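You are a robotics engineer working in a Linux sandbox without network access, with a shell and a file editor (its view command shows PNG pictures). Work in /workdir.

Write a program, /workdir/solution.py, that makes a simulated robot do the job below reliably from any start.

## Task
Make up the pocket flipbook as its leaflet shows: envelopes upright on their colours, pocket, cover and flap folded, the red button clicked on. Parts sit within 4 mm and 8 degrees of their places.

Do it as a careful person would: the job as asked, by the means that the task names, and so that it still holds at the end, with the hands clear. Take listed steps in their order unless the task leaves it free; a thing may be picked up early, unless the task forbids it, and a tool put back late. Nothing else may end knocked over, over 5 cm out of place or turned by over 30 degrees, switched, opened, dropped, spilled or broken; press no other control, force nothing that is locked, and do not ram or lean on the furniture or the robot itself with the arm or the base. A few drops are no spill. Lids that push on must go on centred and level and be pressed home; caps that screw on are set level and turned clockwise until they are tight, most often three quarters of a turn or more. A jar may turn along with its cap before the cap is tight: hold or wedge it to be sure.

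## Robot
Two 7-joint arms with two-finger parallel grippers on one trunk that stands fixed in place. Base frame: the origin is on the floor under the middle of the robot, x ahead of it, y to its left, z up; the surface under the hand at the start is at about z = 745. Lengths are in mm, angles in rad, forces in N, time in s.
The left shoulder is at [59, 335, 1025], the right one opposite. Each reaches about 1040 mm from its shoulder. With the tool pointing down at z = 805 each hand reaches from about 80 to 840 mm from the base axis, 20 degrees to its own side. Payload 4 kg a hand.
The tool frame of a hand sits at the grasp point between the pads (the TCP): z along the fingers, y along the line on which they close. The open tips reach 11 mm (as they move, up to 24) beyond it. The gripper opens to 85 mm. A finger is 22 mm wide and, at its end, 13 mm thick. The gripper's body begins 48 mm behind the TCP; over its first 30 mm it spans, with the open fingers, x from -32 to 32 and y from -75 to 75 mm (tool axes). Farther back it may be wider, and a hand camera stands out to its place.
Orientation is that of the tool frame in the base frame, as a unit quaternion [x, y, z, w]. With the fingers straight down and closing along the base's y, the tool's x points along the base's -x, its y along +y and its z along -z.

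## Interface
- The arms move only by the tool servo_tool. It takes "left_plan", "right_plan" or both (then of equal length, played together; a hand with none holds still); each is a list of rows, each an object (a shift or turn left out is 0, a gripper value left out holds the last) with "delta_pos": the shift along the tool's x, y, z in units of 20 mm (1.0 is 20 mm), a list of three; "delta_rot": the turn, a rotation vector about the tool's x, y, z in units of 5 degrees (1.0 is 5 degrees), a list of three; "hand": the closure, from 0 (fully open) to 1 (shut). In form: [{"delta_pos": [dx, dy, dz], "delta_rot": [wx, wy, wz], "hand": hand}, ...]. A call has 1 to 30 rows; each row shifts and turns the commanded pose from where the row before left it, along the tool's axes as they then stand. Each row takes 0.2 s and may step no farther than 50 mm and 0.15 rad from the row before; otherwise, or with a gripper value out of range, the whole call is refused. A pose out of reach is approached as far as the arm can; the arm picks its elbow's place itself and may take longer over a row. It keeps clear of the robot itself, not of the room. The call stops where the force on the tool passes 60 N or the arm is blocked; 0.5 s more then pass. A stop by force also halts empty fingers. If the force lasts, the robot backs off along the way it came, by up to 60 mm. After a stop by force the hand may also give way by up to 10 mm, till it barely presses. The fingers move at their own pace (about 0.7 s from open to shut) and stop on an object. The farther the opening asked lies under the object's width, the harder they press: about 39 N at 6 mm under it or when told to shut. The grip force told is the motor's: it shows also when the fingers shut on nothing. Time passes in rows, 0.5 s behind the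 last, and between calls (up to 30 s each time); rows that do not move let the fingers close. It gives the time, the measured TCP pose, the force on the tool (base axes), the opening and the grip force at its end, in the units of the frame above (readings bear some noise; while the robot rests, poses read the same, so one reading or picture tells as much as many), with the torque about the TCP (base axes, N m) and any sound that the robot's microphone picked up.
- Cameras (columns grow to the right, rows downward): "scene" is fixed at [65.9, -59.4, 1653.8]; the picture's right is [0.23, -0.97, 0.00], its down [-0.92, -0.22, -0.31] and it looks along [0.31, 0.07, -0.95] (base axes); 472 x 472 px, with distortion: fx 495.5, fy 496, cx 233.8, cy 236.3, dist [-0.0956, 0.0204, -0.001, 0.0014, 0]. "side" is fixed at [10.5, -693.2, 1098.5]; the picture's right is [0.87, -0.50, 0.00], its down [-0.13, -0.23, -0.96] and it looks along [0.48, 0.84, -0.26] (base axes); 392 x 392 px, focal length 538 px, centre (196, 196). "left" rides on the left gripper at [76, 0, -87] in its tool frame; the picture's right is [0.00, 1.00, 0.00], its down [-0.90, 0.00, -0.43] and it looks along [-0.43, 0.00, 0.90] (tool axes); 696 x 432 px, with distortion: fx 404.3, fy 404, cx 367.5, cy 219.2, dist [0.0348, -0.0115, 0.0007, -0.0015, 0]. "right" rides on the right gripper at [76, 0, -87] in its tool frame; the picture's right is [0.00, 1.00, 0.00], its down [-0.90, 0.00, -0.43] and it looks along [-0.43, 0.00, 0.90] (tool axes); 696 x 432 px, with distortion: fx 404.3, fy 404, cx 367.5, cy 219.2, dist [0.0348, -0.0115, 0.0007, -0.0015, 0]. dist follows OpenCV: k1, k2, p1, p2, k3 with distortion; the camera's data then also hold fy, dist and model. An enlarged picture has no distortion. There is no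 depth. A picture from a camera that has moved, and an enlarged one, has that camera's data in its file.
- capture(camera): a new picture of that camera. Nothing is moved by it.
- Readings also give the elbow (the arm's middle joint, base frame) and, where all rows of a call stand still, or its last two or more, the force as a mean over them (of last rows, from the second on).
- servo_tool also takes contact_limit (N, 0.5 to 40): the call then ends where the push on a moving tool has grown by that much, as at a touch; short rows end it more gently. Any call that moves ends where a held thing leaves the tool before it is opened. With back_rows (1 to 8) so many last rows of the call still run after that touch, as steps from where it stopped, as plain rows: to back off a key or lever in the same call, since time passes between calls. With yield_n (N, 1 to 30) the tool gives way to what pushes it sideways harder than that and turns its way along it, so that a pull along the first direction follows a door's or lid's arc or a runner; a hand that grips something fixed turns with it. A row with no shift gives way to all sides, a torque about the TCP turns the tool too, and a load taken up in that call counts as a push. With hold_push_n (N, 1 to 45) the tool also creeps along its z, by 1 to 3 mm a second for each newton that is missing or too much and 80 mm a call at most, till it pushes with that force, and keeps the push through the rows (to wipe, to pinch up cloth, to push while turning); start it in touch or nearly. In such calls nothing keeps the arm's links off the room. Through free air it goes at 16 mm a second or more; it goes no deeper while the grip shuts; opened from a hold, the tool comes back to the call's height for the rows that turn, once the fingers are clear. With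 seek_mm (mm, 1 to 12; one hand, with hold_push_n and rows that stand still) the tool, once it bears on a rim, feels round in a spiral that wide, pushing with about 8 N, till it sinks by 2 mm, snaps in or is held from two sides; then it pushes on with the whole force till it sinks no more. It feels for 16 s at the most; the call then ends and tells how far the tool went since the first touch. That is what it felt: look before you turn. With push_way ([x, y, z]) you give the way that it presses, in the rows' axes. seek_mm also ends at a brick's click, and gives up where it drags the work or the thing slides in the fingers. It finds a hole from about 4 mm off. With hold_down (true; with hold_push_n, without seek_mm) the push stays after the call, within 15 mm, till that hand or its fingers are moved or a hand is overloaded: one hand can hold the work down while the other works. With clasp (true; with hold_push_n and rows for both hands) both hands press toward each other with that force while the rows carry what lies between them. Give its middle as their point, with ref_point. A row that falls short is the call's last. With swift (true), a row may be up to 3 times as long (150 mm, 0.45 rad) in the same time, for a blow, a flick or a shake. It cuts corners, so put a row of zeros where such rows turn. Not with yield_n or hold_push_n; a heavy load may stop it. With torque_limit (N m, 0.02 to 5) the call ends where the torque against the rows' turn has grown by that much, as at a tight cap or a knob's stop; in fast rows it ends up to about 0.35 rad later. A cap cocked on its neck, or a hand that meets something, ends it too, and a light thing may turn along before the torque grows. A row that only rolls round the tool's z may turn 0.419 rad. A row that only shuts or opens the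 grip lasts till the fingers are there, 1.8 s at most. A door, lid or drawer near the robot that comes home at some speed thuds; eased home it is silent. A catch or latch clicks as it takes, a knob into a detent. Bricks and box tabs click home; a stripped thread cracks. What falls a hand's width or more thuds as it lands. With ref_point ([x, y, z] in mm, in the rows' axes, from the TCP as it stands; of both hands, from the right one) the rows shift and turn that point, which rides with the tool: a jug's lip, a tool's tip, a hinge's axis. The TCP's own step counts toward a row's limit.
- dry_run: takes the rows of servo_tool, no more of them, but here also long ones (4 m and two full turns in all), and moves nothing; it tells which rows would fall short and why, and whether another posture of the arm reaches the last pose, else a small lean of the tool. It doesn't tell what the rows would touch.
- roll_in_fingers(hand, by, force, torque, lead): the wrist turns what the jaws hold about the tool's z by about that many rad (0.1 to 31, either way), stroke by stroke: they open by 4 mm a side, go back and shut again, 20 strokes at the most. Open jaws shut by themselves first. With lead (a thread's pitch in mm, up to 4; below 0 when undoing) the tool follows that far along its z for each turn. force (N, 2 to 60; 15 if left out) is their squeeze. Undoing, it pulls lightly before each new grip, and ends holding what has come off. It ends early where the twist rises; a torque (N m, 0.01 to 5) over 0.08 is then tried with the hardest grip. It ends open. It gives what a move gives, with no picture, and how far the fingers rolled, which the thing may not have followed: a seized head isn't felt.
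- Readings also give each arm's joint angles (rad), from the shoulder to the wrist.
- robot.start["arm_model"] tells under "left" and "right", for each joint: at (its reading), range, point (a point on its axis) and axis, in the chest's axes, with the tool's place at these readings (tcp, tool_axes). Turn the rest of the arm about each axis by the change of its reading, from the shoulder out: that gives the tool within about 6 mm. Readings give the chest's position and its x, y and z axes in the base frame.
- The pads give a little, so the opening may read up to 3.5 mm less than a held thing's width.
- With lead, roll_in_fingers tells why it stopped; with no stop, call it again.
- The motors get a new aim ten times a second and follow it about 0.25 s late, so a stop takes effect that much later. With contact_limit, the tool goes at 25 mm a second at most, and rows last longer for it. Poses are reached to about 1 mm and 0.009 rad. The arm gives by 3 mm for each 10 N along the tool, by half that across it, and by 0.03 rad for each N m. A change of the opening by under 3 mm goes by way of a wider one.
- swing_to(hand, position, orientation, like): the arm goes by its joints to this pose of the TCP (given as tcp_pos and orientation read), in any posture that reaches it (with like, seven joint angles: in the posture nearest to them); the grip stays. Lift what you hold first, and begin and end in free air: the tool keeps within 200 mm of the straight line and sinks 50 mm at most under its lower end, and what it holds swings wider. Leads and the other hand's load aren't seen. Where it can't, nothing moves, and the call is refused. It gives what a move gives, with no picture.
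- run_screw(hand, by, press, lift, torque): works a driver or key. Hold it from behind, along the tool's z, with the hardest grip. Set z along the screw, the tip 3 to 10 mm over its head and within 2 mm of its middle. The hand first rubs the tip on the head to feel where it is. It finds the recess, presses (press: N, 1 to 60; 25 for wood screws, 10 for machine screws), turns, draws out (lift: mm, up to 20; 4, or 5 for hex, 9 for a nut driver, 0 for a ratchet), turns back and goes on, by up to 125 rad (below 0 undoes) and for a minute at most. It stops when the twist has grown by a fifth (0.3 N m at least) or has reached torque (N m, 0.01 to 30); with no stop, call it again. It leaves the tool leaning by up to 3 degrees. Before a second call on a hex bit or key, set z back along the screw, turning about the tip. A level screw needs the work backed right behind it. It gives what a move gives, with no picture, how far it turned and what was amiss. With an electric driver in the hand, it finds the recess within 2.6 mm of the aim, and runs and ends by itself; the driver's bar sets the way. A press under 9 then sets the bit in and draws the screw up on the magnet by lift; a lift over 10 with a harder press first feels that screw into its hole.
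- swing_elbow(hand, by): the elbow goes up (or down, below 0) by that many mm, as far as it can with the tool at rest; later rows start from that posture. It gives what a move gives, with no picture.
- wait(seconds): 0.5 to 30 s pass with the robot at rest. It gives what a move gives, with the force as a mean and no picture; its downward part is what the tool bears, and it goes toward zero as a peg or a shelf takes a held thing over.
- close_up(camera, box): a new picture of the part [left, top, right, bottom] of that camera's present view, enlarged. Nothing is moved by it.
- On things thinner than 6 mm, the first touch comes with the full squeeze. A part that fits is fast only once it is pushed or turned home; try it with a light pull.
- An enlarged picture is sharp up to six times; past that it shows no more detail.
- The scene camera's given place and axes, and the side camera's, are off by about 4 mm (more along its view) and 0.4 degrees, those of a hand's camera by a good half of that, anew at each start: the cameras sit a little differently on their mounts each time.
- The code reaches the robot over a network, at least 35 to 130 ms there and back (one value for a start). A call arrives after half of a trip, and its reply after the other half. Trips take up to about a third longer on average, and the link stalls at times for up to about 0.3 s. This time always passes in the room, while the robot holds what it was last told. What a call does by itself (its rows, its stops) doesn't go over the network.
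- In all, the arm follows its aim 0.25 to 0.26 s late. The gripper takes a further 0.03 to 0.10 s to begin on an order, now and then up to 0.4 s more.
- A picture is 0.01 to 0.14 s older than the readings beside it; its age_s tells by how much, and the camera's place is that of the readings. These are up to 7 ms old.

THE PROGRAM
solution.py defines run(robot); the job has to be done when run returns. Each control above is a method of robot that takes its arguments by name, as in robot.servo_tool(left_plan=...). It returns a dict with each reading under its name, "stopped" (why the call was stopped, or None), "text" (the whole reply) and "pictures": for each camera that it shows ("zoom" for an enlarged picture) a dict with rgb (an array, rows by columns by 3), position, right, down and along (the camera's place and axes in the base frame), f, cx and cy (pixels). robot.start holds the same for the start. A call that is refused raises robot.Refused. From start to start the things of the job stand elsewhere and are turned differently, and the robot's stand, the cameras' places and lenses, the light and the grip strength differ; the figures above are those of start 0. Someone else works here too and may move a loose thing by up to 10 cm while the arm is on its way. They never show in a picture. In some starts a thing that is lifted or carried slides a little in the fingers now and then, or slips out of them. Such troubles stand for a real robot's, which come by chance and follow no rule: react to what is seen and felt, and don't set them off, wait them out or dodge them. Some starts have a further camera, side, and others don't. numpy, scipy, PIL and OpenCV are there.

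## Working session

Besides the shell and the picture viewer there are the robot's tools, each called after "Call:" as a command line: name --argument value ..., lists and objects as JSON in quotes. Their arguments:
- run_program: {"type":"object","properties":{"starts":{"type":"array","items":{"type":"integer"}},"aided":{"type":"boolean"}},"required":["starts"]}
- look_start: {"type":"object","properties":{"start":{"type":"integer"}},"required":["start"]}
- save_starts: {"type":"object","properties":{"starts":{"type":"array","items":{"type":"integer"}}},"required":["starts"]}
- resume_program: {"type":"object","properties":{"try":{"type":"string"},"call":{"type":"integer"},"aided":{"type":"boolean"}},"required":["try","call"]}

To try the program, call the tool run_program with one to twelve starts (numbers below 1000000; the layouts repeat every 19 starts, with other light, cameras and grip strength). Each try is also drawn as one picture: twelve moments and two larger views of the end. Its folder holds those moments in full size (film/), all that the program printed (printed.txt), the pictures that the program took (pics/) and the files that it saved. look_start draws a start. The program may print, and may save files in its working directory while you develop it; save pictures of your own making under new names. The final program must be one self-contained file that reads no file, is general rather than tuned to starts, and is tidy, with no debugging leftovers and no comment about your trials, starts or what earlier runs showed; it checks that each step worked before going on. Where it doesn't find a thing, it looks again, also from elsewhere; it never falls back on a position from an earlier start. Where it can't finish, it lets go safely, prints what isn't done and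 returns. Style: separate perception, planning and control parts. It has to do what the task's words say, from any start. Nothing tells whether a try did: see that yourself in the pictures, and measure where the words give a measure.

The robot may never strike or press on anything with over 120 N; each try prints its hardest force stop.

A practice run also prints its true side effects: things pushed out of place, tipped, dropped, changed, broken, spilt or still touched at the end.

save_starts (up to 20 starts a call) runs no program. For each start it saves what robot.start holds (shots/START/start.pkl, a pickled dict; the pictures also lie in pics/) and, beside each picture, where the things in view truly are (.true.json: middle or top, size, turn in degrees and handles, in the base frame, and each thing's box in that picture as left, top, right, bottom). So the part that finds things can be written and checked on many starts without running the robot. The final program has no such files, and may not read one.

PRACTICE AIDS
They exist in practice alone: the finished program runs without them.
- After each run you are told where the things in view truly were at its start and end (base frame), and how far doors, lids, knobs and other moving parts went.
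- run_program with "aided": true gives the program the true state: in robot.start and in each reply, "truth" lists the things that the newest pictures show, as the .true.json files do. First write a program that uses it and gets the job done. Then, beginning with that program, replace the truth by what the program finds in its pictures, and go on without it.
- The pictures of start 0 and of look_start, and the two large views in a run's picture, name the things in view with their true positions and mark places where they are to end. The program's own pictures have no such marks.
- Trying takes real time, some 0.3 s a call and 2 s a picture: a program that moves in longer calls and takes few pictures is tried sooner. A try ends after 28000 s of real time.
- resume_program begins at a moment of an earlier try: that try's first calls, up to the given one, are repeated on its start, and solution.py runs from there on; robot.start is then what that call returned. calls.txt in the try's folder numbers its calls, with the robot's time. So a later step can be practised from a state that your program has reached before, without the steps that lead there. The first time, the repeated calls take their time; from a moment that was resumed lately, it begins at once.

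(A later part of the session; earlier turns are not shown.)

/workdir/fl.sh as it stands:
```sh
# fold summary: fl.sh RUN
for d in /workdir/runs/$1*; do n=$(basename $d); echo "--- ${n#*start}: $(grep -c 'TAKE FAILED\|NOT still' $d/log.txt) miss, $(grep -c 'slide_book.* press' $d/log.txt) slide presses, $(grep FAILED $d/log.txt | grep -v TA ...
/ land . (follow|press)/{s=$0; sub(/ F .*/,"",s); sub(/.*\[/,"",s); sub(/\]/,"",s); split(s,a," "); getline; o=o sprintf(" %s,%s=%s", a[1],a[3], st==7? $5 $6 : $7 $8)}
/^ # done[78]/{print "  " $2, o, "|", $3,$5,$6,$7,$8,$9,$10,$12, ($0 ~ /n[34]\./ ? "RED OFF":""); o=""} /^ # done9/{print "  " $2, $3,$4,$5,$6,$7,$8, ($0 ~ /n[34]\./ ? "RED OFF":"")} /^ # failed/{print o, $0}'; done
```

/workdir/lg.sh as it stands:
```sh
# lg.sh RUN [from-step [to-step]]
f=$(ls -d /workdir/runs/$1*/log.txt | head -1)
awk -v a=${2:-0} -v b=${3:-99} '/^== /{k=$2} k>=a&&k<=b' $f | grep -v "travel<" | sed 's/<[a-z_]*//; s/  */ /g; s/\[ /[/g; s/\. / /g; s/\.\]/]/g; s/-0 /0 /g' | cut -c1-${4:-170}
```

Call:
run_program --starts '[73,78,79,80,81,82,83,84,85,86]' --aided true

```text
start 73: the program ran to its end; ended at 556 s after 319 calls; force stops 0; side effects: none; picture: runs/071_start73/film.png
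truly, at the start (base frame, mm): scored flipbook middle [429.0, -41.0, 755.0], turned -100.0 degrees; hook-backed envelope middle [398.0, 151.0, 759.0], turned -88.0 degrees; hook-backed envelope middle [331.0, -211.0, 759.0], turned -110.0 degrees; hook-backed envelope middle [412.0, -240.0, 759.0], turned -110.0 degrees; hook-backed envelope middle [312.0, 148.0, 759.0], turned -88.0 degrees; closure button middle [368.0, -125.0, 751.0], turned 73.0 degrees; snowy roof middle [422.0, 248.0, 775.0], turned -90.0 degrees; pocket flipbook leaflet middle [629.0, -63.0, 878.0], turned -86.0 degrees; scored flipbook cover middle [444.0, 51.0, 751.0], turned to 6.9 degrees (shut 90.0, open 0.0); envelope rest middle [355.0, 150.0, 751.0], turned 2.0 degrees; window wall middle [519.0, 280.0, 780.0], turned -90.0 degrees; tall fir half middle [581.0, 260.0, 797.0], turned -90.0 degrees; envelope rest middle [372.0, -226.0, 751.0], turned -20.0 degrees; scored flipbook spine middle [437.0, 6.0, 746.0], turned to -0.0 degrees (shut 90.0, open 0.0); scored flipbook closure flap middle [417.0, -110.0, 752.0], turned to 22.0 degrees (shut 90.0, open 0.0); battery tea light middle [320.0, 255.0, 763.0], turned -90.0 degrees
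truly, at the end (base frame, mm): scored flipbook middle [426.0, -45.0, 755.0], turned -100.0 degrees; hook-backed envelope middle [457.0, -48.0, 753.0], turned 79.0 degrees; hook-backed envelope middle [397.0, -36.0, 753.0], turned 80.0 degrees; hook-backed envelope middle [457.0, -50.0, 748.0], turned -100.0 degrees; hook-backed envelope middle [395.0, -39.0, 748.0], turned -101.0 degrees; closure button middle [422.0, -63.0, 764.0], turned 4.0 degrees; village base middle [350.0, 480.0, 754.0], turned -90.0 degrees; door wall middle [519.0, 448.0, 796.0], turned -90.0 degrees; short fir half middle [519.0, 364.0, 785.0], turned -90.0 degrees; window wall middle [519.0, 532.0, 790.0], turned -90.0 degrees; battery tea light middle [320.0, 255.0, 763.0], turned -90.0 degrees; snowy roof middle [422.0, 248.0, 775.0], turned -90.0 degrees; window wall middle [519.0, 280.0, 780.0], turned -90.0 degrees; window wall middle [581.0, 428.0, 790.0], turned -90.0 degrees; envelope rest middle [372.0, -226.0, 751.0], turned -20.0 degrees; gable wall middle [581.0, 344.0, 806.0], turned -90.0 degrees
truly, parts that move: scored flipbook cover turns from 90 (shut) to 0 (open) degrees: 6.9 at the start, 2.8 to 96.6 on the way, 95.4 at the end; scored flipbook spine turns from 90 (shut) to 0 (open) degrees: -0 at the start, -3.2 to 87.4 on the way, 84.3 at the end; scored flipbook closure flap turns from 90 (shut) to 0 (open) degrees: 22 at the start, -0.1 to 83 on the way, 80.9 at the end; scored flipbook gusset turns from 90 (shut) to 0 (open) degrees: -0 at the start, -0 to 88.7 on the way, 84.7 at the end; scored flipbook pocket turns from 90 (shut) to 0 (open) degrees: 20 at the start, 17.2 to 95.9 on the way, 94.1 at the end; scored flipbook wing turns from 90 (shut) to 0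 (open) degrees: -0 at the start, -1.7 to 108.3 on the way, 97.9 at the end
ALL DONE 319 555.9

start 78: the program ran to its end; ended at 894 s after 388 calls; force stops 0; side effects: none; picture: runs/071_start78/film.png
truly, at the start (base frame, mm): scored flipbook middle [360.0, -34.0, 755.0], turned -102.0 degrees; hook-backed envelope middle [371.0, 179.0, 759.0], turned -90.0 degrees; hook-backed envelope middle [322.0, -186.0, 759.0], turned -90.0 degrees; hook-backed envelope middle [408.0, -186.0, 759.0], turned -90.0 degrees; hook-backed envelope middle [285.0, 180.0, 759.0], turned -90.0 degrees; closure button middle [268.0, -116.0, 751.0], turned 43.0 degrees; envelope rest middle [365.0, -186.0, 751.0], turned 0.0 degrees; pocket flipbook leaflet middle [570.0, -16.0, 878.0], turned -95.0 degrees; tall fir half middle [531.0, 310.0, 797.0], turned -90.0 degrees; window wall middle [469.0, 330.0, 780.0], turned -90.0 degrees; scored flipbook closure flap middle [345.0, -102.0, 752.0], turned to 22.0 degrees (shut 90.0, open 0.0); gable wall middle [531.0, 394.0, 806.0], turned -90.0 degrees; snowy roof middle [372.0, 298.0, 775.0], turned -90.0 degrees; scored flipbook wing middle [350.0, -81.0, 746.0], turned to -0.0 degrees (shut 90.0, open 0.0); short fir half middle [469.0, 414.0, 785.0], turned -90.0 degrees; envelope rest middle [328.0, 179.0, 751.0], turned 0.0 degrees
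truly, at the end (base frame, mm): scored flipbook middle [362.0, -35.0, 755.0], turned -96.0 degrees; hook-backed envelope middle [394.0, -36.0, 753.0], turned 84.0 degrees; hook-backed envelope middle [331.0, -29.0, 753.0], turned 84.0 degrees; hook-backed envelope middle [393.0, -38.0, 748.0], turned -97.0 degrees; hook-backed envelope middle [331.0, -32.0, 748.0], turned -96.0 degrees; closure button middle [360.0, -54.0, 764.0], turned -52.0 degrees; short fir half middle [469.0, 414.0, 785.0], turned -90.0 degrees; door wall middle [469.0, 498.0, 796.0], turned -90.0 degrees; snowy roof middle [372.0, 298.0, 775.0], turned -90.0 degrees; village base middle [300.0, 530.0, 754.0], turned -90.0 degrees; window wall middle [469.0, 330.0, 780.0], turned -90.0 degrees; gable wall middle [531.0, 394.0, 806.0], turned -90.0 degrees; battery tea light middle [270.0, 305.0, 763.0], turned -90.0 degrees; window wall middle [469.0, 582.0, 790.0], turned -90.0 degrees; window wall middle [531.0, 478.0, 790.0], turned -90.0 degrees; tall fir half middle [531.0, 310.0, 797.0], turned -90.0 degrees
truly, parts that move: scored flipbook closure flap turns from 90 (shut) to 0 (open) degrees: 22 at the start, -0.1 to 85.5 on the way, 81.1 at the end; scored flipbook wing turns from 90 (shut) to 0 (open) degrees: -0 at the start, -1.9 to 98 on the way, 97.7 at the end; scored flipbook spine turns from 90 (shut) to 0 (open) degrees: -0 at the start, -3.2 to 84 on the way, 80.3 at the end; scored flipbook cover turns from 90 (shut) to 0 (open) degrees: 6.9 at the start, 2.9 to 100.3 on the way, 99.3 at the end; scored flipbook gusset turns from 90 (shut) to 0 (open) degrees: -0 at the start, -0 to 86.8 on the way, 81.6 at the end; scored flipbook pocket turns from 90 (shut) to 0 (open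) degrees: 20 at the start, 17.9 to 98.2 on the way, 97.3 at the end
ALL DONE 388 893.8

start 79: the program ran to its end; ended at 725 s after 338 calls; force stops 0; side effects: none; picture: runs/071_start79/film.png
truly, at the start (base frame, mm): scored flipbook middle [452.0, -33.0, 755.0], turned -86.0 degrees; hook-backed envelope middle [480.0, 137.0, 759.0], turned -80.0 degrees; hook-backed envelope middle [407.0, -232.0, 759.0], turned -90.0 degrees; hook-backed envelope middle [493.0, -233.0, 759.0], turned -90.0 degrees; hook-backed envelope middle [395.0, 122.0, 759.0], turned -80.0 degrees; closure button middle [461.0, -135.0, 751.0], turned -157.0 degrees; envelope rest middle [450.0, -233.0, 751.0], turned 0.0 degrees; pocket flipbook leaflet middle [668.0, -84.0, 878.0], turned -90.0 degrees; scored flipbook closure flap middle [458.0, -103.0, 752.0], turned to 22.0 degrees (shut 90.0, open 0.0); snowy roof middle [472.0, 248.0, 775.0], turned -90.0 degrees; envelope rest middle [438.0, 130.0, 751.0], turned 10.0 degrees; scored flipbook wing middle [456.0, -82.0, 746.0], turned to -0.0 degrees (shut 90.0, open 0.0); scored flipbook cover middle [446.0, 60.0, 751.0], turned to 6.9 degrees (shut 90.0, open 0.0); battery tea light middle [370.0, 255.0, 763.0], turned -90.0 degrees; window wall middle [569.0, 280.0, 780.0], turned -90.0 degrees; scored flipbook spine middle [449.0, 14.0, 746.0], turned to -0.0 degrees (shut 90.0, open 0.0)
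truly, at the end (base frame, mm): scored flipbook middle [475.0, -59.0, 755.0], turned -87.0 degrees; hook-backed envelope middle [506.0, -55.0, 753.0], turned 93.0 degrees; hook-backed envelope middle [444.0, -60.0, 753.0], turned 93.0 degrees; hook-backed envelope middle [506.0, -56.0, 748.0], turned -86.0 degrees; hook-backed envelope middle [445.0, -61.0, 748.0], turned -87.0 degrees; closure button middle [476.0, -78.0, 764.0], turned 118.0 degrees; village base middle [400.0, 480.0, 754.0], turned -90.0 degrees; battery tea light middle [370.0, 255.0, 763.0], turned -90.0 degrees; door wall middle [569.0, 448.0, 796.0], turned -90.0 degrees; snowy roof middle [472.0, 248.0, 775.0], turned -90.0 degrees; short fir half middle [569.0, 364.0, 785.0], turned -90.0 degrees; window wall middle [569.0, 532.0, 790.0], turned -90.0 degrees; envelope rest middle [450.0, -233.0, 751.0], turned 0.0 degrees; window wall middle [569.0, 280.0, 780.0], turned -90.0 degrees; window wall middle [631.0, 428.0, 790.0], turned -90.0 degrees; gable wall middle [631.0, 344.0, 806.0], turned -90.0 degrees
truly, parts that move: scored flipbook closure flap turns from 90 (shut) to 0 (open) degrees: 22 at the start, -0.1 to 83 on the way, 81 at the end; scored flipbook wing turns from 90 (shut) to 0 (open) degrees: -0 at the start, -1.6 to 98 on the way, 97.8 at the end; scored flipbook cover turns from 90 (shut) to 0 (open) degrees: 6.9 at the start, 2.9 to 93.6 on the way, 87.1 at the end; scored flipbook spine turns from 90 (shut) to 0 (open) degrees: -0 at the start, -3.2 to 92.7 on the way, 92.7 at the end; scored flipbook pocket turns from 90 (shut) to 0 (open) degrees: 20 at the start, 20 to 107.4 on the way, 105.6 at the end; scored flipbook gusset turns from 90 (shut) to 0 (open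) degrees: -0 at the start, -0 to 79.9 on the way, 73.1 at the end
ALL DONE 336 724.7

start 80: the program ran to its end; ended at 561 s after 322 calls; force stops 0; side effects: none; picture: runs/071_start80/film.png
truly, at the start (base frame, mm): scored flipbook middle [521.0, -45.0, 755.0], turned -111.0 degrees; hook-backed envelope middle [748.0, 43.0, 759.0], turned -132.0 degrees; hook-backed envelope middle [397.0, -134.0, 759.0], turned -134.0 degrees; hook-backed envelope middle [459.0, -194.0, 759.0], turned -134.0 degrees; hook-backed envelope middle [684.0, 101.0, 759.0], turned -132.0 degrees; closure button middle [407.0, -9.0, 751.0], turned 132.0 degrees; envelope rest middle [428.0, -164.0, 751.0], turned -44.0 degrees; battery tea light middle [689.0, 237.0, 763.0], turned -135.0 degrees; scored flipbook cover middle [554.0, 42.0, 751.0], turned to 6.9 degrees (shut 90.0, open 0.0); scored flipbook closure flap middle [496.0, -111.0, 752.0], turned to 22.0 degrees (shut 90.0, open 0.0); pocket flipbook leaflet middle [744.0, -286.0, 878.0], turned -134.0 degrees; scored flipbook wing middle [504.0, -91.0, 746.0], turned to -0.0 degrees (shut 90.0, open 0.0); scored flipbook spine middle [538.0, -1.0, 746.0], turned to -0.0 degrees (shut 90.0, open 0.0); snowy roof middle [757.0, 160.0, 775.0], turned -135.0 degrees; scored flipbook gusset middle [462.0, -23.0, 746.0], turned to -0.0 degrees (shut 90.0, open 0.0); scored flipbook pocket middle [443.0, -28.0, 751.0], turned to 20.0 degrees (shut 90.0, open 0.0)
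truly, at the end (base frame, mm): scored flipbook middle [522.0, -47.0, 755.0], turned -111.0 degrees; hook-backed envelope middle [550.0, -57.0, 753.0], turned 69.0 degrees; hook-backed envelope middle [494.0, -36.0, 753.0], turned 68.0 degrees; hook-backed envelope middle [551.0, -57.0, 748.0], turned -111.0 degrees; hook-backed envelope middle [493.0, -34.0, 748.0], turned -111.0 degrees; closure button middle [515.0, -65.0, 764.0], turned 96.0 degrees; envelope rest middle [428.0, -164.0, 751.0], turned -44.0 degrees
truly, parts that move: scored flipbook cover turns from 90 (shut) to 0 (open) degrees: 6.9 at the start, 2.8 to 81.8 on the way, 81.5 at the end; scored flipbook closure flap turns from 90 (shut) to 0 (open) degrees: 22 at the start, -0.4 to 85.9 on the way, 83.5 at the end; scored flipbook wing turns from 90 (shut) to 0 (open) degrees: -0 at the start, -1.7 to 96.4 on the way, 95.5 at the end; scored flipbook spine turns from 90 (shut) to 0 (open) degrees: -0 at the start, -3.1 to 99.7 on the way, 98.2 at the end; scored flipbook gusset turns from 90 (shut) to 0 (open) degrees: -0 at the start, -0 to 95.8 on the way, 92.6 at the end; scored flipbook pocket turns from 90 (shut) to 0 (open) degrees: 20 at the start, 14.4 to 91.3 on the way, 86.3 at the end
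ALL DONE 322 561.1

start 81: the program ran to its end; ended at 559 s after 304 calls; force stops 0; side effects: none; picture: runs/071_start81/film.png
truly, at the start (base frame, mm): scored flipbook middle [381.0, -38.0, 755.0], turned -96.0 degrees; hook-backed envelope middle [412.0, 212.0, 759.0], turned -87.0 degrees; hook-backed envelope middle [297.0, -158.0, 759.0], turned -106.0 degrees; hook-backed envelope middle [379.0, -182.0, 759.0], turned -106.0 degrees; hook-backed envelope middle [326.0, 207.0, 759.0], turned -87.0 degrees; closure button middle [276.0, 118.0, 751.0], turned 149.0 degrees; pocket flipbook leaflet middle [608.0, 22.0, 878.0], turned -77.0 degrees; tall fir half middle [531.0, 310.0, 797.0], turned -90.0 degrees; scored flipbook closure flap middle [374.0, -108.0, 752.0], turned to 22.0 degrees (shut 90.0, open 0.0); window wall middle [469.0, 330.0, 780.0], turned -90.0 degrees; scored flipbook wing middle [376.0, -86.0, 746.0], turned to -0.0 degrees (shut 90.0, open 0.0); envelope rest middle [338.0, -170.0, 751.0], turned -16.0 degrees; gable wall middle [531.0, 394.0, 806.0], turned -90.0 degrees; snowy roof middle [372.0, 298.0, 775.0], turned -90.0 degrees; short fir half middle [469.0, 414.0, 785.0], turned -90.0 degrees; envelope rest middle [369.0, 210.0, 751.0], turned 3.0 degrees
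truly, at the end (base frame, mm): scored flipbook middle [383.0, -30.0, 755.0], turned -97.0 degrees; hook-backed envelope middle [416.0, -31.0, 753.0], turned 83.0 degrees; hook-backed envelope middle [353.0, -22.0, 753.0], turned 83.0 degrees; hook-backed envelope middle [414.0, -33.0, 748.0], turned -97.0 degrees; hook-backed envelope middle [352.0, -27.0, 748.0], turned -98.0 degrees; closure button middle [380.0, -49.0, 764.0], turned 98.0 degrees; short fir half middle [469.0, 414.0, 785.0], turned -90.0 degrees; door wall middle [469.0, 498.0, 796.0], turned -90.0 degrees; snowy roof middle [372.0, 298.0, 775.0], turned -90.0 degrees; village base middle [300.0, 530.0, 754.0], turned -90.0 degrees; window wall middle [469.0, 330.0, 780.0], turned -90.0 degrees; battery tea light middle [270.0, 305.0, 763.0], turned -90.0 degrees; gable wall middle [531.0, 394.0, 806.0], turned -90.0 degrees; window wall middle [469.0, 582.0, 790.0], turned -90.0 degrees; window wall middle [531.0, 478.0, 790.0], turned -90.0 degrees; tall fir half middle [531.0, 310.0, 797.0], turned -90.0 degrees
truly, parts that move: scored flipbook closure flap turns from 90 (shut) to 0 (open) degrees: 22 at the start, -0.1 to 83.1 on the way, 81 at the end; scored flipbook wing turns from 90 (shut) to 0 (open) degrees: -0 at the start, -2.1 to 108.3 on the way, 97.8 at the end; scored flipbook spine turns from 90 (shut) to 0 (open) degrees: -0 at the start, -3.2 to 82.3 on the way, 80.3 at the end; scored flipbook cover turns from 90 (shut) to 0 (open) degrees: 6.9 at the start, 2.9 to 100 on the way, 99.4 at the end; scored flipbook gusset turns from 90 (shut) to 0 (open) degrees: -0 at the start, -0 to 84.7 on the way, 75.8 at the end; scored flipbook pocket turns from 90 (shut) to 0 (open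) degrees: 20 at the start, 20 to 103.8 on the way, 102.9 at the end
ALL DONE 304 558.2

start 82: the program ran to its end; ended at 592 s after 349 calls; force stops 0; side effects: none; picture: runs/071_start82/film.png
truly, at the start (base frame, mm): scored flipbook middle [456.0, 78.0, 755.0], turned -67.0 degrees; hook-backed envelope middle [435.0, 290.0, 759.0], turned -93.0 degrees; hook-backed envelope middle [393.0, -70.0, 759.0], turned -85.0 degrees; hook-backed envelope middle [478.0, -63.0, 759.0], turned -85.0 degrees; hook-backed envelope middle [349.0, 294.0, 759.0], turned -93.0 degrees; closure button middle [369.0, -135.0, 751.0], turned 19.0 degrees; scored flipbook pocket middle [388.0, 37.0, 751.0], turned to 20.0 degrees (shut 90.0, open 0.0); envelope rest middle [435.0, -66.0, 751.0], turned 5.0 degrees; scored flipbook gusset middle [399.0, 54.0, 746.0], turned to -0.0 degrees (shut 90.0, open 0.0); snowy roof middle [422.0, 398.0, 775.0], turned -90.0 degrees; window wall middle [519.0, 430.0, 780.0], turned -90.0 degrees; scored flipbook closure flap middle [483.0, 13.0, 752.0], turned to 22.0 degrees (shut 90.0, open 0.0); scored flipbook wing middle [475.0, 33.0, 746.0], turned to -0.0 degrees (shut 90.0, open 0.0); tall fir half middle [581.0, 410.0, 797.0], turned -90.0 degrees; gable wall middle [581.0, 494.0, 806.0], turned -90.0 degrees; short fir half middle [519.0, 514.0, 785.0], turned -90.0 degrees
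truly, at the end (base frame, mm): scored flipbook middle [458.0, 83.0, 755.0], turned -68.0 degrees; hook-backed envelope middle [478.0, 118.0, 791.0], turned 113.0 degrees; hook-backed envelope middle [422.0, 95.0, 792.0], turned 113.0 degrees; hook-backed envelope middle [488.0, 93.0, 748.0], turned -68.0 degrees; hook-backed envelope middle [431.0, 71.0, 748.0], turned -68.0 degrees; closure button middle [503.0, 201.0, 751.0], turned 19.0 degrees; snowy roof middle [422.0, 398.0, 775.0], turned -90.0 degrees; battery tea light middle [320.0, 405.0, 763.0], turned -90.0 degrees; window wall middle [519.0, 430.0, 780.0], turned -90.0 degrees; envelope rest middle [392.0, 292.0, 751.0], turned -3.0 degrees; short fir half middle [519.0, 514.0, 785.0], turned -90.0 degrees; village base middle [350.0, 630.0, 754.0], turned -90.0 degrees; gable wall middle [581.0, 494.0, 806.0], turned -90.0 degrees; tall fir half middle [581.0, 410.0, 797.0], turned -90.0 degrees; window wall middle [581.0, 578.0, 790.0], turned -90.0 degrees; card holder middle [550.0, 630.0, 752.0], turned -90.0 degrees
truly, parts that move: scored flipbook pocket turns from 90 (shut) to 0 (open) degrees: 20 at the start, 15.8 to 93.2 on the way, 49.7 at the end; scored flipbook gusset turns from 90 (shut) to 0 (open) degrees: -0 at the start, -0 to 103.9 on the way, 60.8 at the end; scored flipbook closure flap turns from 90 (shut) to 0 (open) degrees: 22 at the start, -0.3 to 22 on the way, 6.3 at the end; scored flipbook wing turns from 90 (shut) to 0 (open) degrees: -0 at the start, -2.5 to 0.6 on the way, -0.8 at the end; scored flipbook spine turns from 90 (shut) to 0 (open) degrees: -0 at the start, -3.2 to 127.4 on the way, 82.5 at the end; scored flipbook cover turns from 90 (shut) to 0 (open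) degrees: 6.9 at the start, 2.9 to 72.9 on the way, 32.2 at the end
FAILED the cover the cover's hole did not go on the stud

start 83: the program ran to its end; ended at 511 s after 318 calls; force stops 0; side effects: none; picture: runs/071_start83/film.png
truly, at the start (base frame, mm): scored flipbook middle [372.0, 70.0, 755.0], turned -110.0 degrees; hook-backed envelope middle [348.0, 257.0, 759.0], turned -77.0 degrees; hook-backed envelope middle [298.0, -104.0, 759.0], turned -111.0 degrees; hook-backed envelope middle [378.0, -136.0, 759.0], turned -111.0 degrees; hook-backed envelope middle [265.0, 237.0, 759.0], turned -77.0 degrees; closure button middle [504.0, -165.0, 751.0], turned -15.0 degrees; envelope rest middle [338.0, -120.0, 751.0], turned -21.0 degrees; window wall middle [469.0, 380.0, 780.0], turned -90.0 degrees; tall fir half middle [531.0, 360.0, 797.0], turned -90.0 degrees; snowy roof middle [372.0, 348.0, 775.0], turned -90.0 degrees; gable wall middle [531.0, 444.0, 806.0], turned -90.0 degrees; scored flipbook closure flap middle [348.0, 4.0, 752.0], turned to 22.0 degrees (shut 90.0, open 0.0); scored flipbook wing middle [355.0, 25.0, 746.0], turned to -0.0 degrees (shut 90.0, open 0.0); pocket flipbook leaflet middle [661.0, 51.0, 878.0], turned -89.0 degrees; short fir half middle [469.0, 464.0, 785.0], turned -90.0 degrees; envelope rest middle [307.0, 247.0, 751.0], turned 13.0 degrees
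truly, at the end (base frame, mm): scored flipbook middle [365.0, 66.0, 755.0], turned -112.0 degrees; hook-backed envelope middle [395.0, 60.0, 753.0], turned 69.0 degrees; hook-backed envelope middle [338.0, 81.0, 753.0], turned 69.0 degrees; hook-backed envelope middle [395.0, 55.0, 748.0], turned -112.0 degrees; hook-backed envelope middle [337.0, 77.0, 748.0], turned -111.0 degrees; closure button middle [358.0, 49.0, 764.0], turned 10.0 degrees; snowy roof middle [372.0, 348.0, 775.0], turned -90.0 degrees; short fir half middle [469.0, 464.0, 785.0], turned -90.0 degrees; window wall middle [469.0, 380.0, 780.0], turned -90.0 degrees; battery tea light middle [270.0, 355.0, 763.0], turned -90.0 degrees; door wall middle [469.0, 548.0, 796.0], turned -90.0 degrees; gable wall middle [531.0, 444.0, 806.0], turned -90.0 degrees; village base middle [300.0, 580.0, 754.0], turned -90.0 degrees; tall fir half middle [531.0, 360.0, 797.0], turned -90.0 degrees; window wall middle [531.0, 528.0, 790.0], turned -90.0 degrees; envelope rest middle [307.0, 247.0, 751.0], turned 13.0 degrees
truly, parts that move: scored flipbook closure flap turns from 90 (shut) to 0 (open) degrees: 22 at the start, -0.1 to 83 on the way, 81 at the end; scored flipbook wing turns from 90 (shut) to 0 (open) degrees: -0 at the start, -2.2 to 110.3 on the way, 97.8 at the end; scored flipbook spine turns from 90 (shut) to 0 (open) degrees: -0 at the start, -3.2 to 83.6 on the way, 80.9 at the end; scored flipbook cover turns from 90 (shut) to 0 (open) degrees: 6.9 at the start, 2.8 to 99.9 on the way, 98.8 at the end; scored flipbook gusset turns from 90 (shut) to 0 (open) degrees: -0 at the start, -0 to 79.8 on the way, 67.9 at the end; scored flipbook pocket turns from 90 (shut) to 0 (open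) degrees: 20 at the start, 20 to 111.4 on the way, 110.5 at the end
ALL DONE 318 510.5

start 84: the program ran to its end; ended at 722 s after 415 calls; force stops 0; side effects: none; picture: runs/071_start84/film.png
truly, at the start (base frame, mm): scored flipbook middle [342.0, -61.0, 755.0], turned -105.0 degrees; hook-backed envelope middle [364.0, 118.0, 759.0], turned -103.0 degrees; hook-backed envelope middle [304.0, -246.0, 759.0], turned -89.0 degrees; hook-backed envelope middle [390.0, -245.0, 759.0], turned -89.0 degrees; hook-backed envelope middle [280.0, 137.0, 759.0], turned -103.0 degrees; closure button middle [303.0, -178.0, 751.0], turned -86.0 degrees; pocket flipbook leaflet middle [636.0, -38.0, 878.0], turned -86.0 degrees; envelope rest middle [347.0, -246.0, 751.0], turned 1.0 degrees; tall fir half middle [531.0, 260.0, 797.0], turned -90.0 degrees; window wall middle [469.0, 280.0, 780.0], turned -90.0 degrees; scored flipbook cover middle [366.0, 29.0, 751.0], turned to 6.9 degrees (shut 90.0, open 0.0); scored flipbook spine middle [354.0, -15.0, 746.0], turned to -0.0 degrees (shut 90.0, open 0.0); gable wall middle [531.0, 344.0, 806.0], turned -90.0 degrees; snowy roof middle [372.0, 248.0, 775.0], turned -90.0 degrees; scored flipbook closure flap middle [325.0, -129.0, 752.0], turned to 22.0 degrees (shut 90.0, open 0.0); envelope rest middle [322.0, 128.0, 751.0], turned -13.0 degrees
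truly, at the end (base frame, mm): scored flipbook middle [377.0, -45.0, 755.0], turned -108.0 degrees; hook-backed envelope middle [415.0, -31.0, 788.0], turned 72.0 degrees; hook-backed envelope middle [357.0, -12.0, 789.0], turned 71.0 degrees; hook-backed envelope middle [409.0, -54.0, 748.0], turned -108.0 degrees; hook-backed envelope middle [349.0, -35.0, 748.0], turned -109.0 degrees; closure button middle [473.0, 20.0, 751.0], turned -86.0 degrees; door wall middle [469.0, 448.0, 796.0], turned -90.0 degrees; village base middle [300.0, 480.0, 754.0], turned -90.0 degrees; short fir half middle [469.0, 364.0, 785.0], turned -90.0 degrees; window wall middle [469.0, 532.0, 790.0], turned -90.0 degrees; window wall middle [531.0, 428.0, 790.0], turned -90.0 degrees; gable wall middle [531.0, 344.0, 806.0], turned -90.0 degrees; snowy roof middle [372.0, 248.0, 775.0], turned -90.0 degrees; window wall middle [469.0, 280.0, 780.0], turned -90.0 degrees; gable wall middle [531.0, 512.0, 796.0], turned -90.0 degrees; card holder middle [500.0, 480.0, 752.0], turned -90.0 degrees
truly, parts that move: scored flipbook cover turns from 90 (shut) to 0 (open) degrees: 6.9 at the start, 2.9 to 88.9 on the way, 55.7 at the end; scored flipbook spine turns from 90 (shut) to 0 (open) degrees: -0 at the start, -3.2 to 99.9 on the way, 63.7 at the end; scored flipbook closure flap turns from 90 (shut) to 0 (open) degrees: 22 at the start, -0.1 to 128.6 on the way, 75.6 at the end; scored flipbook gusset turns from 90 (shut) to 0 (open) degrees: -0 at the start, -0 to 90.1 on the way, 50.9 at the end; scored flipbook wing turns from 90 (shut) to 0 (open) degrees: -0 at the start, -1.9 to 49.1 on the way, 22.9 at the end; scored flipbook pocket turns from 90 (shut) to 0 (open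) degrees: 20 at the start, 14.6 to 93.8 on the way, 54.3 at the end
FAILED the flap the flap's hole did not go on the stud

start 85: the program ran to its end; ended at 596 s after 300 calls; force stops 0; side effects: none; picture: runs/071_start85/film.png
truly, at the start (base frame, mm): scored flipbook middle [387.0, 105.0, 755.0], turned -99.0 degrees; hook-backed envelope middle [419.0, 290.0, 759.0], turned -99.0 degrees; hook-backed envelope middle [325.0, -104.0, 759.0], turned -74.0 degrees; hook-backed envelope middle [408.0, -80.0, 759.0], turned -74.0 degrees; hook-backed envelope middle [334.0, 304.0, 759.0], turned -99.0 degrees; closure button middle [489.0, 64.0, 751.0], turned -100.0 degrees; window wall middle [519.0, 430.0, 780.0], turned -90.0 degrees; snowy roof middle [422.0, 398.0, 775.0], turned -90.0 degrees; gable wall middle [581.0, 494.0, 806.0], turned -90.0 degrees; short fir half middle [519.0, 514.0, 785.0], turned -90.0 degrees; tall fir half middle [581.0, 410.0, 797.0], turned -90.0 degrees; scored flipbook closure flap middle [376.0, 35.0, 752.0], turned to 22.0 degrees (shut 90.0, open 0.0); door wall middle [519.0, 598.0, 796.0], turned -90.0 degrees; scored flipbook wing middle [379.0, 57.0, 746.0], turned to -0.0 degrees (shut 90.0, open 0.0); envelope rest middle [366.0, -92.0, 751.0], turned 16.0 degrees; window wall middle [581.0, 578.0, 790.0], turned -90.0 degrees
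truly, at the end (base frame, mm): scored flipbook middle [383.0, 94.0, 755.0], turned -99.0 degrees; hook-backed envelope middle [414.0, 90.0, 753.0], turned 81.0 degrees; hook-backed envelope middle [353.0, 99.0, 753.0], turned 81.0 degrees; hook-backed envelope middle [415.0, 90.0, 748.0], turned -99.0 degrees; hook-backed envelope middle [352.0, 99.0, 748.0], turned -99.0 degrees; closure button middle [381.0, 76.0, 764.0], turned -96.0 degrees; snowy roof middle [422.0, 398.0, 775.0], turned -90.0 degrees; battery tea light middle [320.0, 405.0, 763.0], turned -90.0 degrees; window wall middle [519.0, 430.0, 780.0], turned -90.0 degrees; envelope rest middle [376.0, 297.0, 751.0], turned -9.0 degrees; short fir half middle [519.0, 514.0, 785.0], turned -90.0 degrees; village base middle [350.0, 630.0, 754.0], turned -90.0 degrees; gable wall middle [581.0, 494.0, 806.0], turned -90.0 degrees; door wall middle [519.0, 598.0, 796.0], turned -90.0 degrees; tall fir half middle [581.0, 410.0, 797.0], turned -90.0 degrees; window wall middle [581.0, 578.0, 790.0], turned -90.0 degrees
truly, parts that move: scored flipbook closure flap turns from 90 (shut) to 0 (open) degrees: 22 at the start, -0.1 to 85.9 on the way, 83.2 at the end; scored flipbook wing turns from 90 (shut) to 0 (open) degrees: -0 at the start, -2 to 97.1 on the way, 95.7 at the end; scored flipbook pocket turns from 90 (shut) to 0 (open) degrees: 20 at the start, 20 to 109.9 on the way, 109.2 at the end; scored flipbook gusset turns from 90 (shut) to 0 (open) degrees: -0 at the start, -0 to 82.4 on the way, 69.3 at the end; scored flipbook cover turns from 90 (shut) to 0 (open) degrees: 6.9 at the start, 2.8 to 83.3 on the way, 82.1 at the end; scored flipbook spine turns from 90 (shut) to 0 (open)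 degrees: -0 at the start, -3.2 to 99.8 on the way, 97.5 at the end
ALL DONE 300 595.6

start 86: the program ran to its end; ended at 552 s after 328 calls; force stops 0; side effects: none; picture: runs/071_start86/film.png
truly, at the start (base frame, mm): scored flipbook middle [428.0, 43.0, 755.0], turned -67.0 degrees; hook-backed envelope middle [527.0, 235.0, 759.0], turned -103.0 degrees; hook-backed envelope middle [409.0, -122.0, 759.0], turned -86.0 degrees; hook-backed envelope middle [495.0, -117.0, 759.0], turned -86.0 degrees; hook-backed envelope middle [443.0, 255.0, 759.0], turned -103.0 degrees; closure button middle [338.0, -78.0, 751.0], turned -162.0 degrees; snowy roof middle [472.0, 348.0, 775.0], turned -90.0 degrees; window wall middle [569.0, 380.0, 780.0], turned -90.0 degrees; tall fir half middle [631.0, 360.0, 797.0], turned -90.0 degrees; gable wall middle [631.0, 444.0, 806.0], turned -90.0 degrees; envelope rest middle [485.0, 245.0, 751.0], turned -13.0 degrees; short fir half middle [569.0, 464.0, 785.0], turned -90.0 degrees; envelope rest middle [452.0, -120.0, 751.0], turned 4.0 degrees; battery tea light middle [370.0, 355.0, 763.0], turned -90.0 degrees; scored flipbook closure flap middle [455.0, -22.0, 752.0], turned to 22.0 degrees (shut 90.0, open 0.0); pocket flipbook leaflet middle [707.0, 24.0, 878.0], turned -95.0 degrees
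truly, at the end (base frame, mm): scored flipbook middle [427.0, 40.0, 755.0], turned -68.0 degrees; hook-backed envelope middle [455.0, 53.0, 753.0], turned 112.0 degrees; hook-backed envelope middle [398.0, 29.0, 753.0], turned 112.0 degrees; hook-backed envelope middle [456.0, 52.0, 748.0], turned -68.0 degrees; hook-backed envelope middle [400.0, 28.0, 748.0], turned -68.0 degrees; closure button middle [434.0, 22.0, 764.0], turned -172.0 degrees; battery tea light middle [370.0, 355.0, 763.0], turned -90.0 degrees; snowy roof middle [472.0, 348.0, 775.0], turned -90.0 degrees; village base middle [400.0, 580.0, 754.0], turned -90.0 degrees; short fir half middle [569.0, 464.0, 785.0], turned -90.0 degrees; window wall middle [569.0, 380.0, 780.0], turned -90.0 degrees; door wall middle [569.0, 548.0, 796.0], turned -90.0 degrees; envelope rest middle [485.0, 245.0, 751.0], turned -13.0 degrees; gable wall middle [631.0, 444.0, 806.0], turned -90.0 degrees; tall fir half middle [631.0, 360.0, 797.0], turned -90.0 degrees; window wall middle [631.0, 528.0, 790.0], turned -90.0 degrees
truly, parts that move: scored flipbook closure flap turns from 90 (shut) to 0 (open) degrees: 22 at the start, -0.1 to 86 on the way, 82.6 at the end; scored flipbook wing turns from 90 (shut) to 0 (open) degrees: -0 at the start, -1.9 to 97.1 on the way, 96.3 at the end; scored flipbook pocket turns from 90 (shut) to 0 (open) degrees: 20 at the start, 9.3 to 96 on the way, 78 at the end; scored flipbook spine turns from 90 (shut) to 0 (open) degrees: -0 at the start, -3.2 to 99.8 on the way, 97.5 at the end; scored flipbook cover turns from 90 (shut) to 0 (open) degrees: 6.9 at the start, 2.8 to 86 on the way, 82.2 at the end; scored flipbook gusset turns from 90 (shut) to 0 (open) degrees: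 -0 at the start, -0 to 107.3 on the way, 100.7 at the end
ALL DONE 328 552.3
```

```bash
cd /workdir; sh fl.sh 071
```

```text
--- 73: 0 miss, 0 slide presses, 
  gusset  g11 g28 g61 g79 g89 -> g86 p95
  done7  | g85 s84 c96 w0 f0 [4.5 -3 ] 
  done8  23.8,21.2=w108f49 23.5,18.2=w100f69 23.7,13.1=w98f83 | g85 s84 c96 w98 f83 [1.1 -0.7 ] 
  done9 g85 p95 s84 c96 w98 f83 
--- 78: 0 miss, 12 slide presses, 
  gusset  g10 g19 g54 g74 g87 -> g84 p97
  done7  | g81 s82 c98 w0 f0 [1.8 1.3 ] 
  done8  21.8,13.5=w96f85 21.6,12.7=w96f85 | g82 s80 c100 w97 f84 [-0.3 -0.1 ] 
  done9 g82 p98 s80 c100 w98 f83 
--- 79: 0 miss, 5 slide presses, 
  gusset  g10 g23 g64 g80 -> g76 p105
  done7  | g73 s89 c91 w0 f0 [3.1 0.8 ] 
  done8  22.5,13.6=w98f83 22.1,12.5=w98f83 | g73 s93 c88 w98 f83 [1.1 0.9 ] 
  done9 g73 p106 s93 c88 w98 f83 
--- 80: 0 miss, 0 slide presses, 
  gusset  g14 g24 g69 g83 g91 -> g93 p88
  done7  | g93 s99 c81 w0 f0 [0.7 0.9 ] 
  done8  22.6,13.6=w95f86 22.6,12.8=w95f86 | g93 s99 c81 w96 f86 [-0.2 -1 ] 
  done9 g93 p87 s98 c82 w96 f85 
--- 81: 0 miss, 4 slide presses, 
  gusset  g11 g19 g54 g71 g85 -> g81 p100
  done7  | g76 s80 c100 w0 f0 [2.5 -0.5 ] 
  done8  24.6,20.4=w108f49 24.1,19.4=w105f54 24.2,14.9=w98f79 | g76 s80 c100 w98 f83 [0 0 -0.8 
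  done9 g76 p104 s80 c100 w98 f83 
--- 82: 0 miss, 4 slide presses, FAILED the cover the cover's hole did not go on the stud
  gusset  g12 g14 g55 g73 g84 g89 -> g95 p86
  # failed g88 p71 s121 c42 w0 f0 [3 0.1 0 ] -0.5 0 (r41.1 v32.9 n1.4 t0) (r42.3 v-28.0 n1.7 t0)
--- 83: 0 miss, 0 slide presses, 
  gusset  g10 g18 g62 g80 -> g74 p107
  done7  | g68 s83 c97 w0 f0 [6.8 -6.6 ] 
  done8  24.7,20.6=w110f46 24.2,19.2=w106f53 25.7,15.9=w98f75 25.3,13.1=w98f83 | g68 s81 c99 w98 f83 [1 -0.7 ] 
  done9 g68 p111 s81 c99 w98 f83 
--- 84: 0 miss, 4 slide presses, FAILED the flap the flap's hole did not go on the stud
  gusset  g11 g33 g68 g81 g90 -> g88 p93
  done7  | g86 s92 c88 w0 f0 [2.8 -1.5 ] 
 23.9,21.6=w43f117 23.9,20.2=w41f118 24.3,19.8=w37f121 26.2,19.6=w28f128 26.7,19.3=w28f129 25,18.7=w30f127 20.1,19.3=w37f121 66.1,20=w23f76 25.3,20.4=w36f122 24.4,19.6=w35f123 24.7,19.4=w32f126 25.5,18.9=w31f126 28.6,17.9=w31f126 25.4,17.9=w34f124 19.8,18.5=w41f118 64.2,20.6=w23f76 24.6,19.5=w34f123 23.7,18.9=w34f124 23.9,18.4=w32f126 25.5,18.3=w31f126 26.3,17.8=w31f126 25,17.7=w31f126 20.1,17.9=w37f122 63.3,19.3=w23f76 23.9,19.2=w34f123 23.4,18.3=w33f125 23.7,18.2=w31f126 25,17.6=w31f126 26.6,17.1=w31f126 24.2,16.8=w33f125 19.2,17.2=w37f121 65,20.6=w23f76  # failed g86 p93 s100 c80 w23 f76 [-2.3 2.6 -1 ] -11.8 0 (r39.9 v32.2 n1.9 t-0) (r41.2 v-29.7 n1.9 t-0)
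--- 85: 2 miss, 2 slide presses, 
  gusset  g13 g31 g64 g82 -> g75 p106
  done7  | g70 s99 c81 w0 f0 [3.6 -0.5 ] 
  done8  21.9,13.5=w95f86 22.1,12.4=w95f86 | g70 s99 c81 w96 f86 [-1.6 0 ] 
  done9 g70 p110 s98 c82 w97 f84 
--- 86: 2 miss, 0 slide presses, 
  gusset  g10 g19 g54 g73 g88 g96 -> g99 p82
  done7  | g101 s98 c82 w0 f0 [3.2 -0.7 ] 
  done8  21.6,13.3=w95f86 21.7,12.5=w95f86 | g101 s100 c80 w95 f86 [-0.1 1 ] 
  done9 g101 p79 s98 c82 w97 f84 
```

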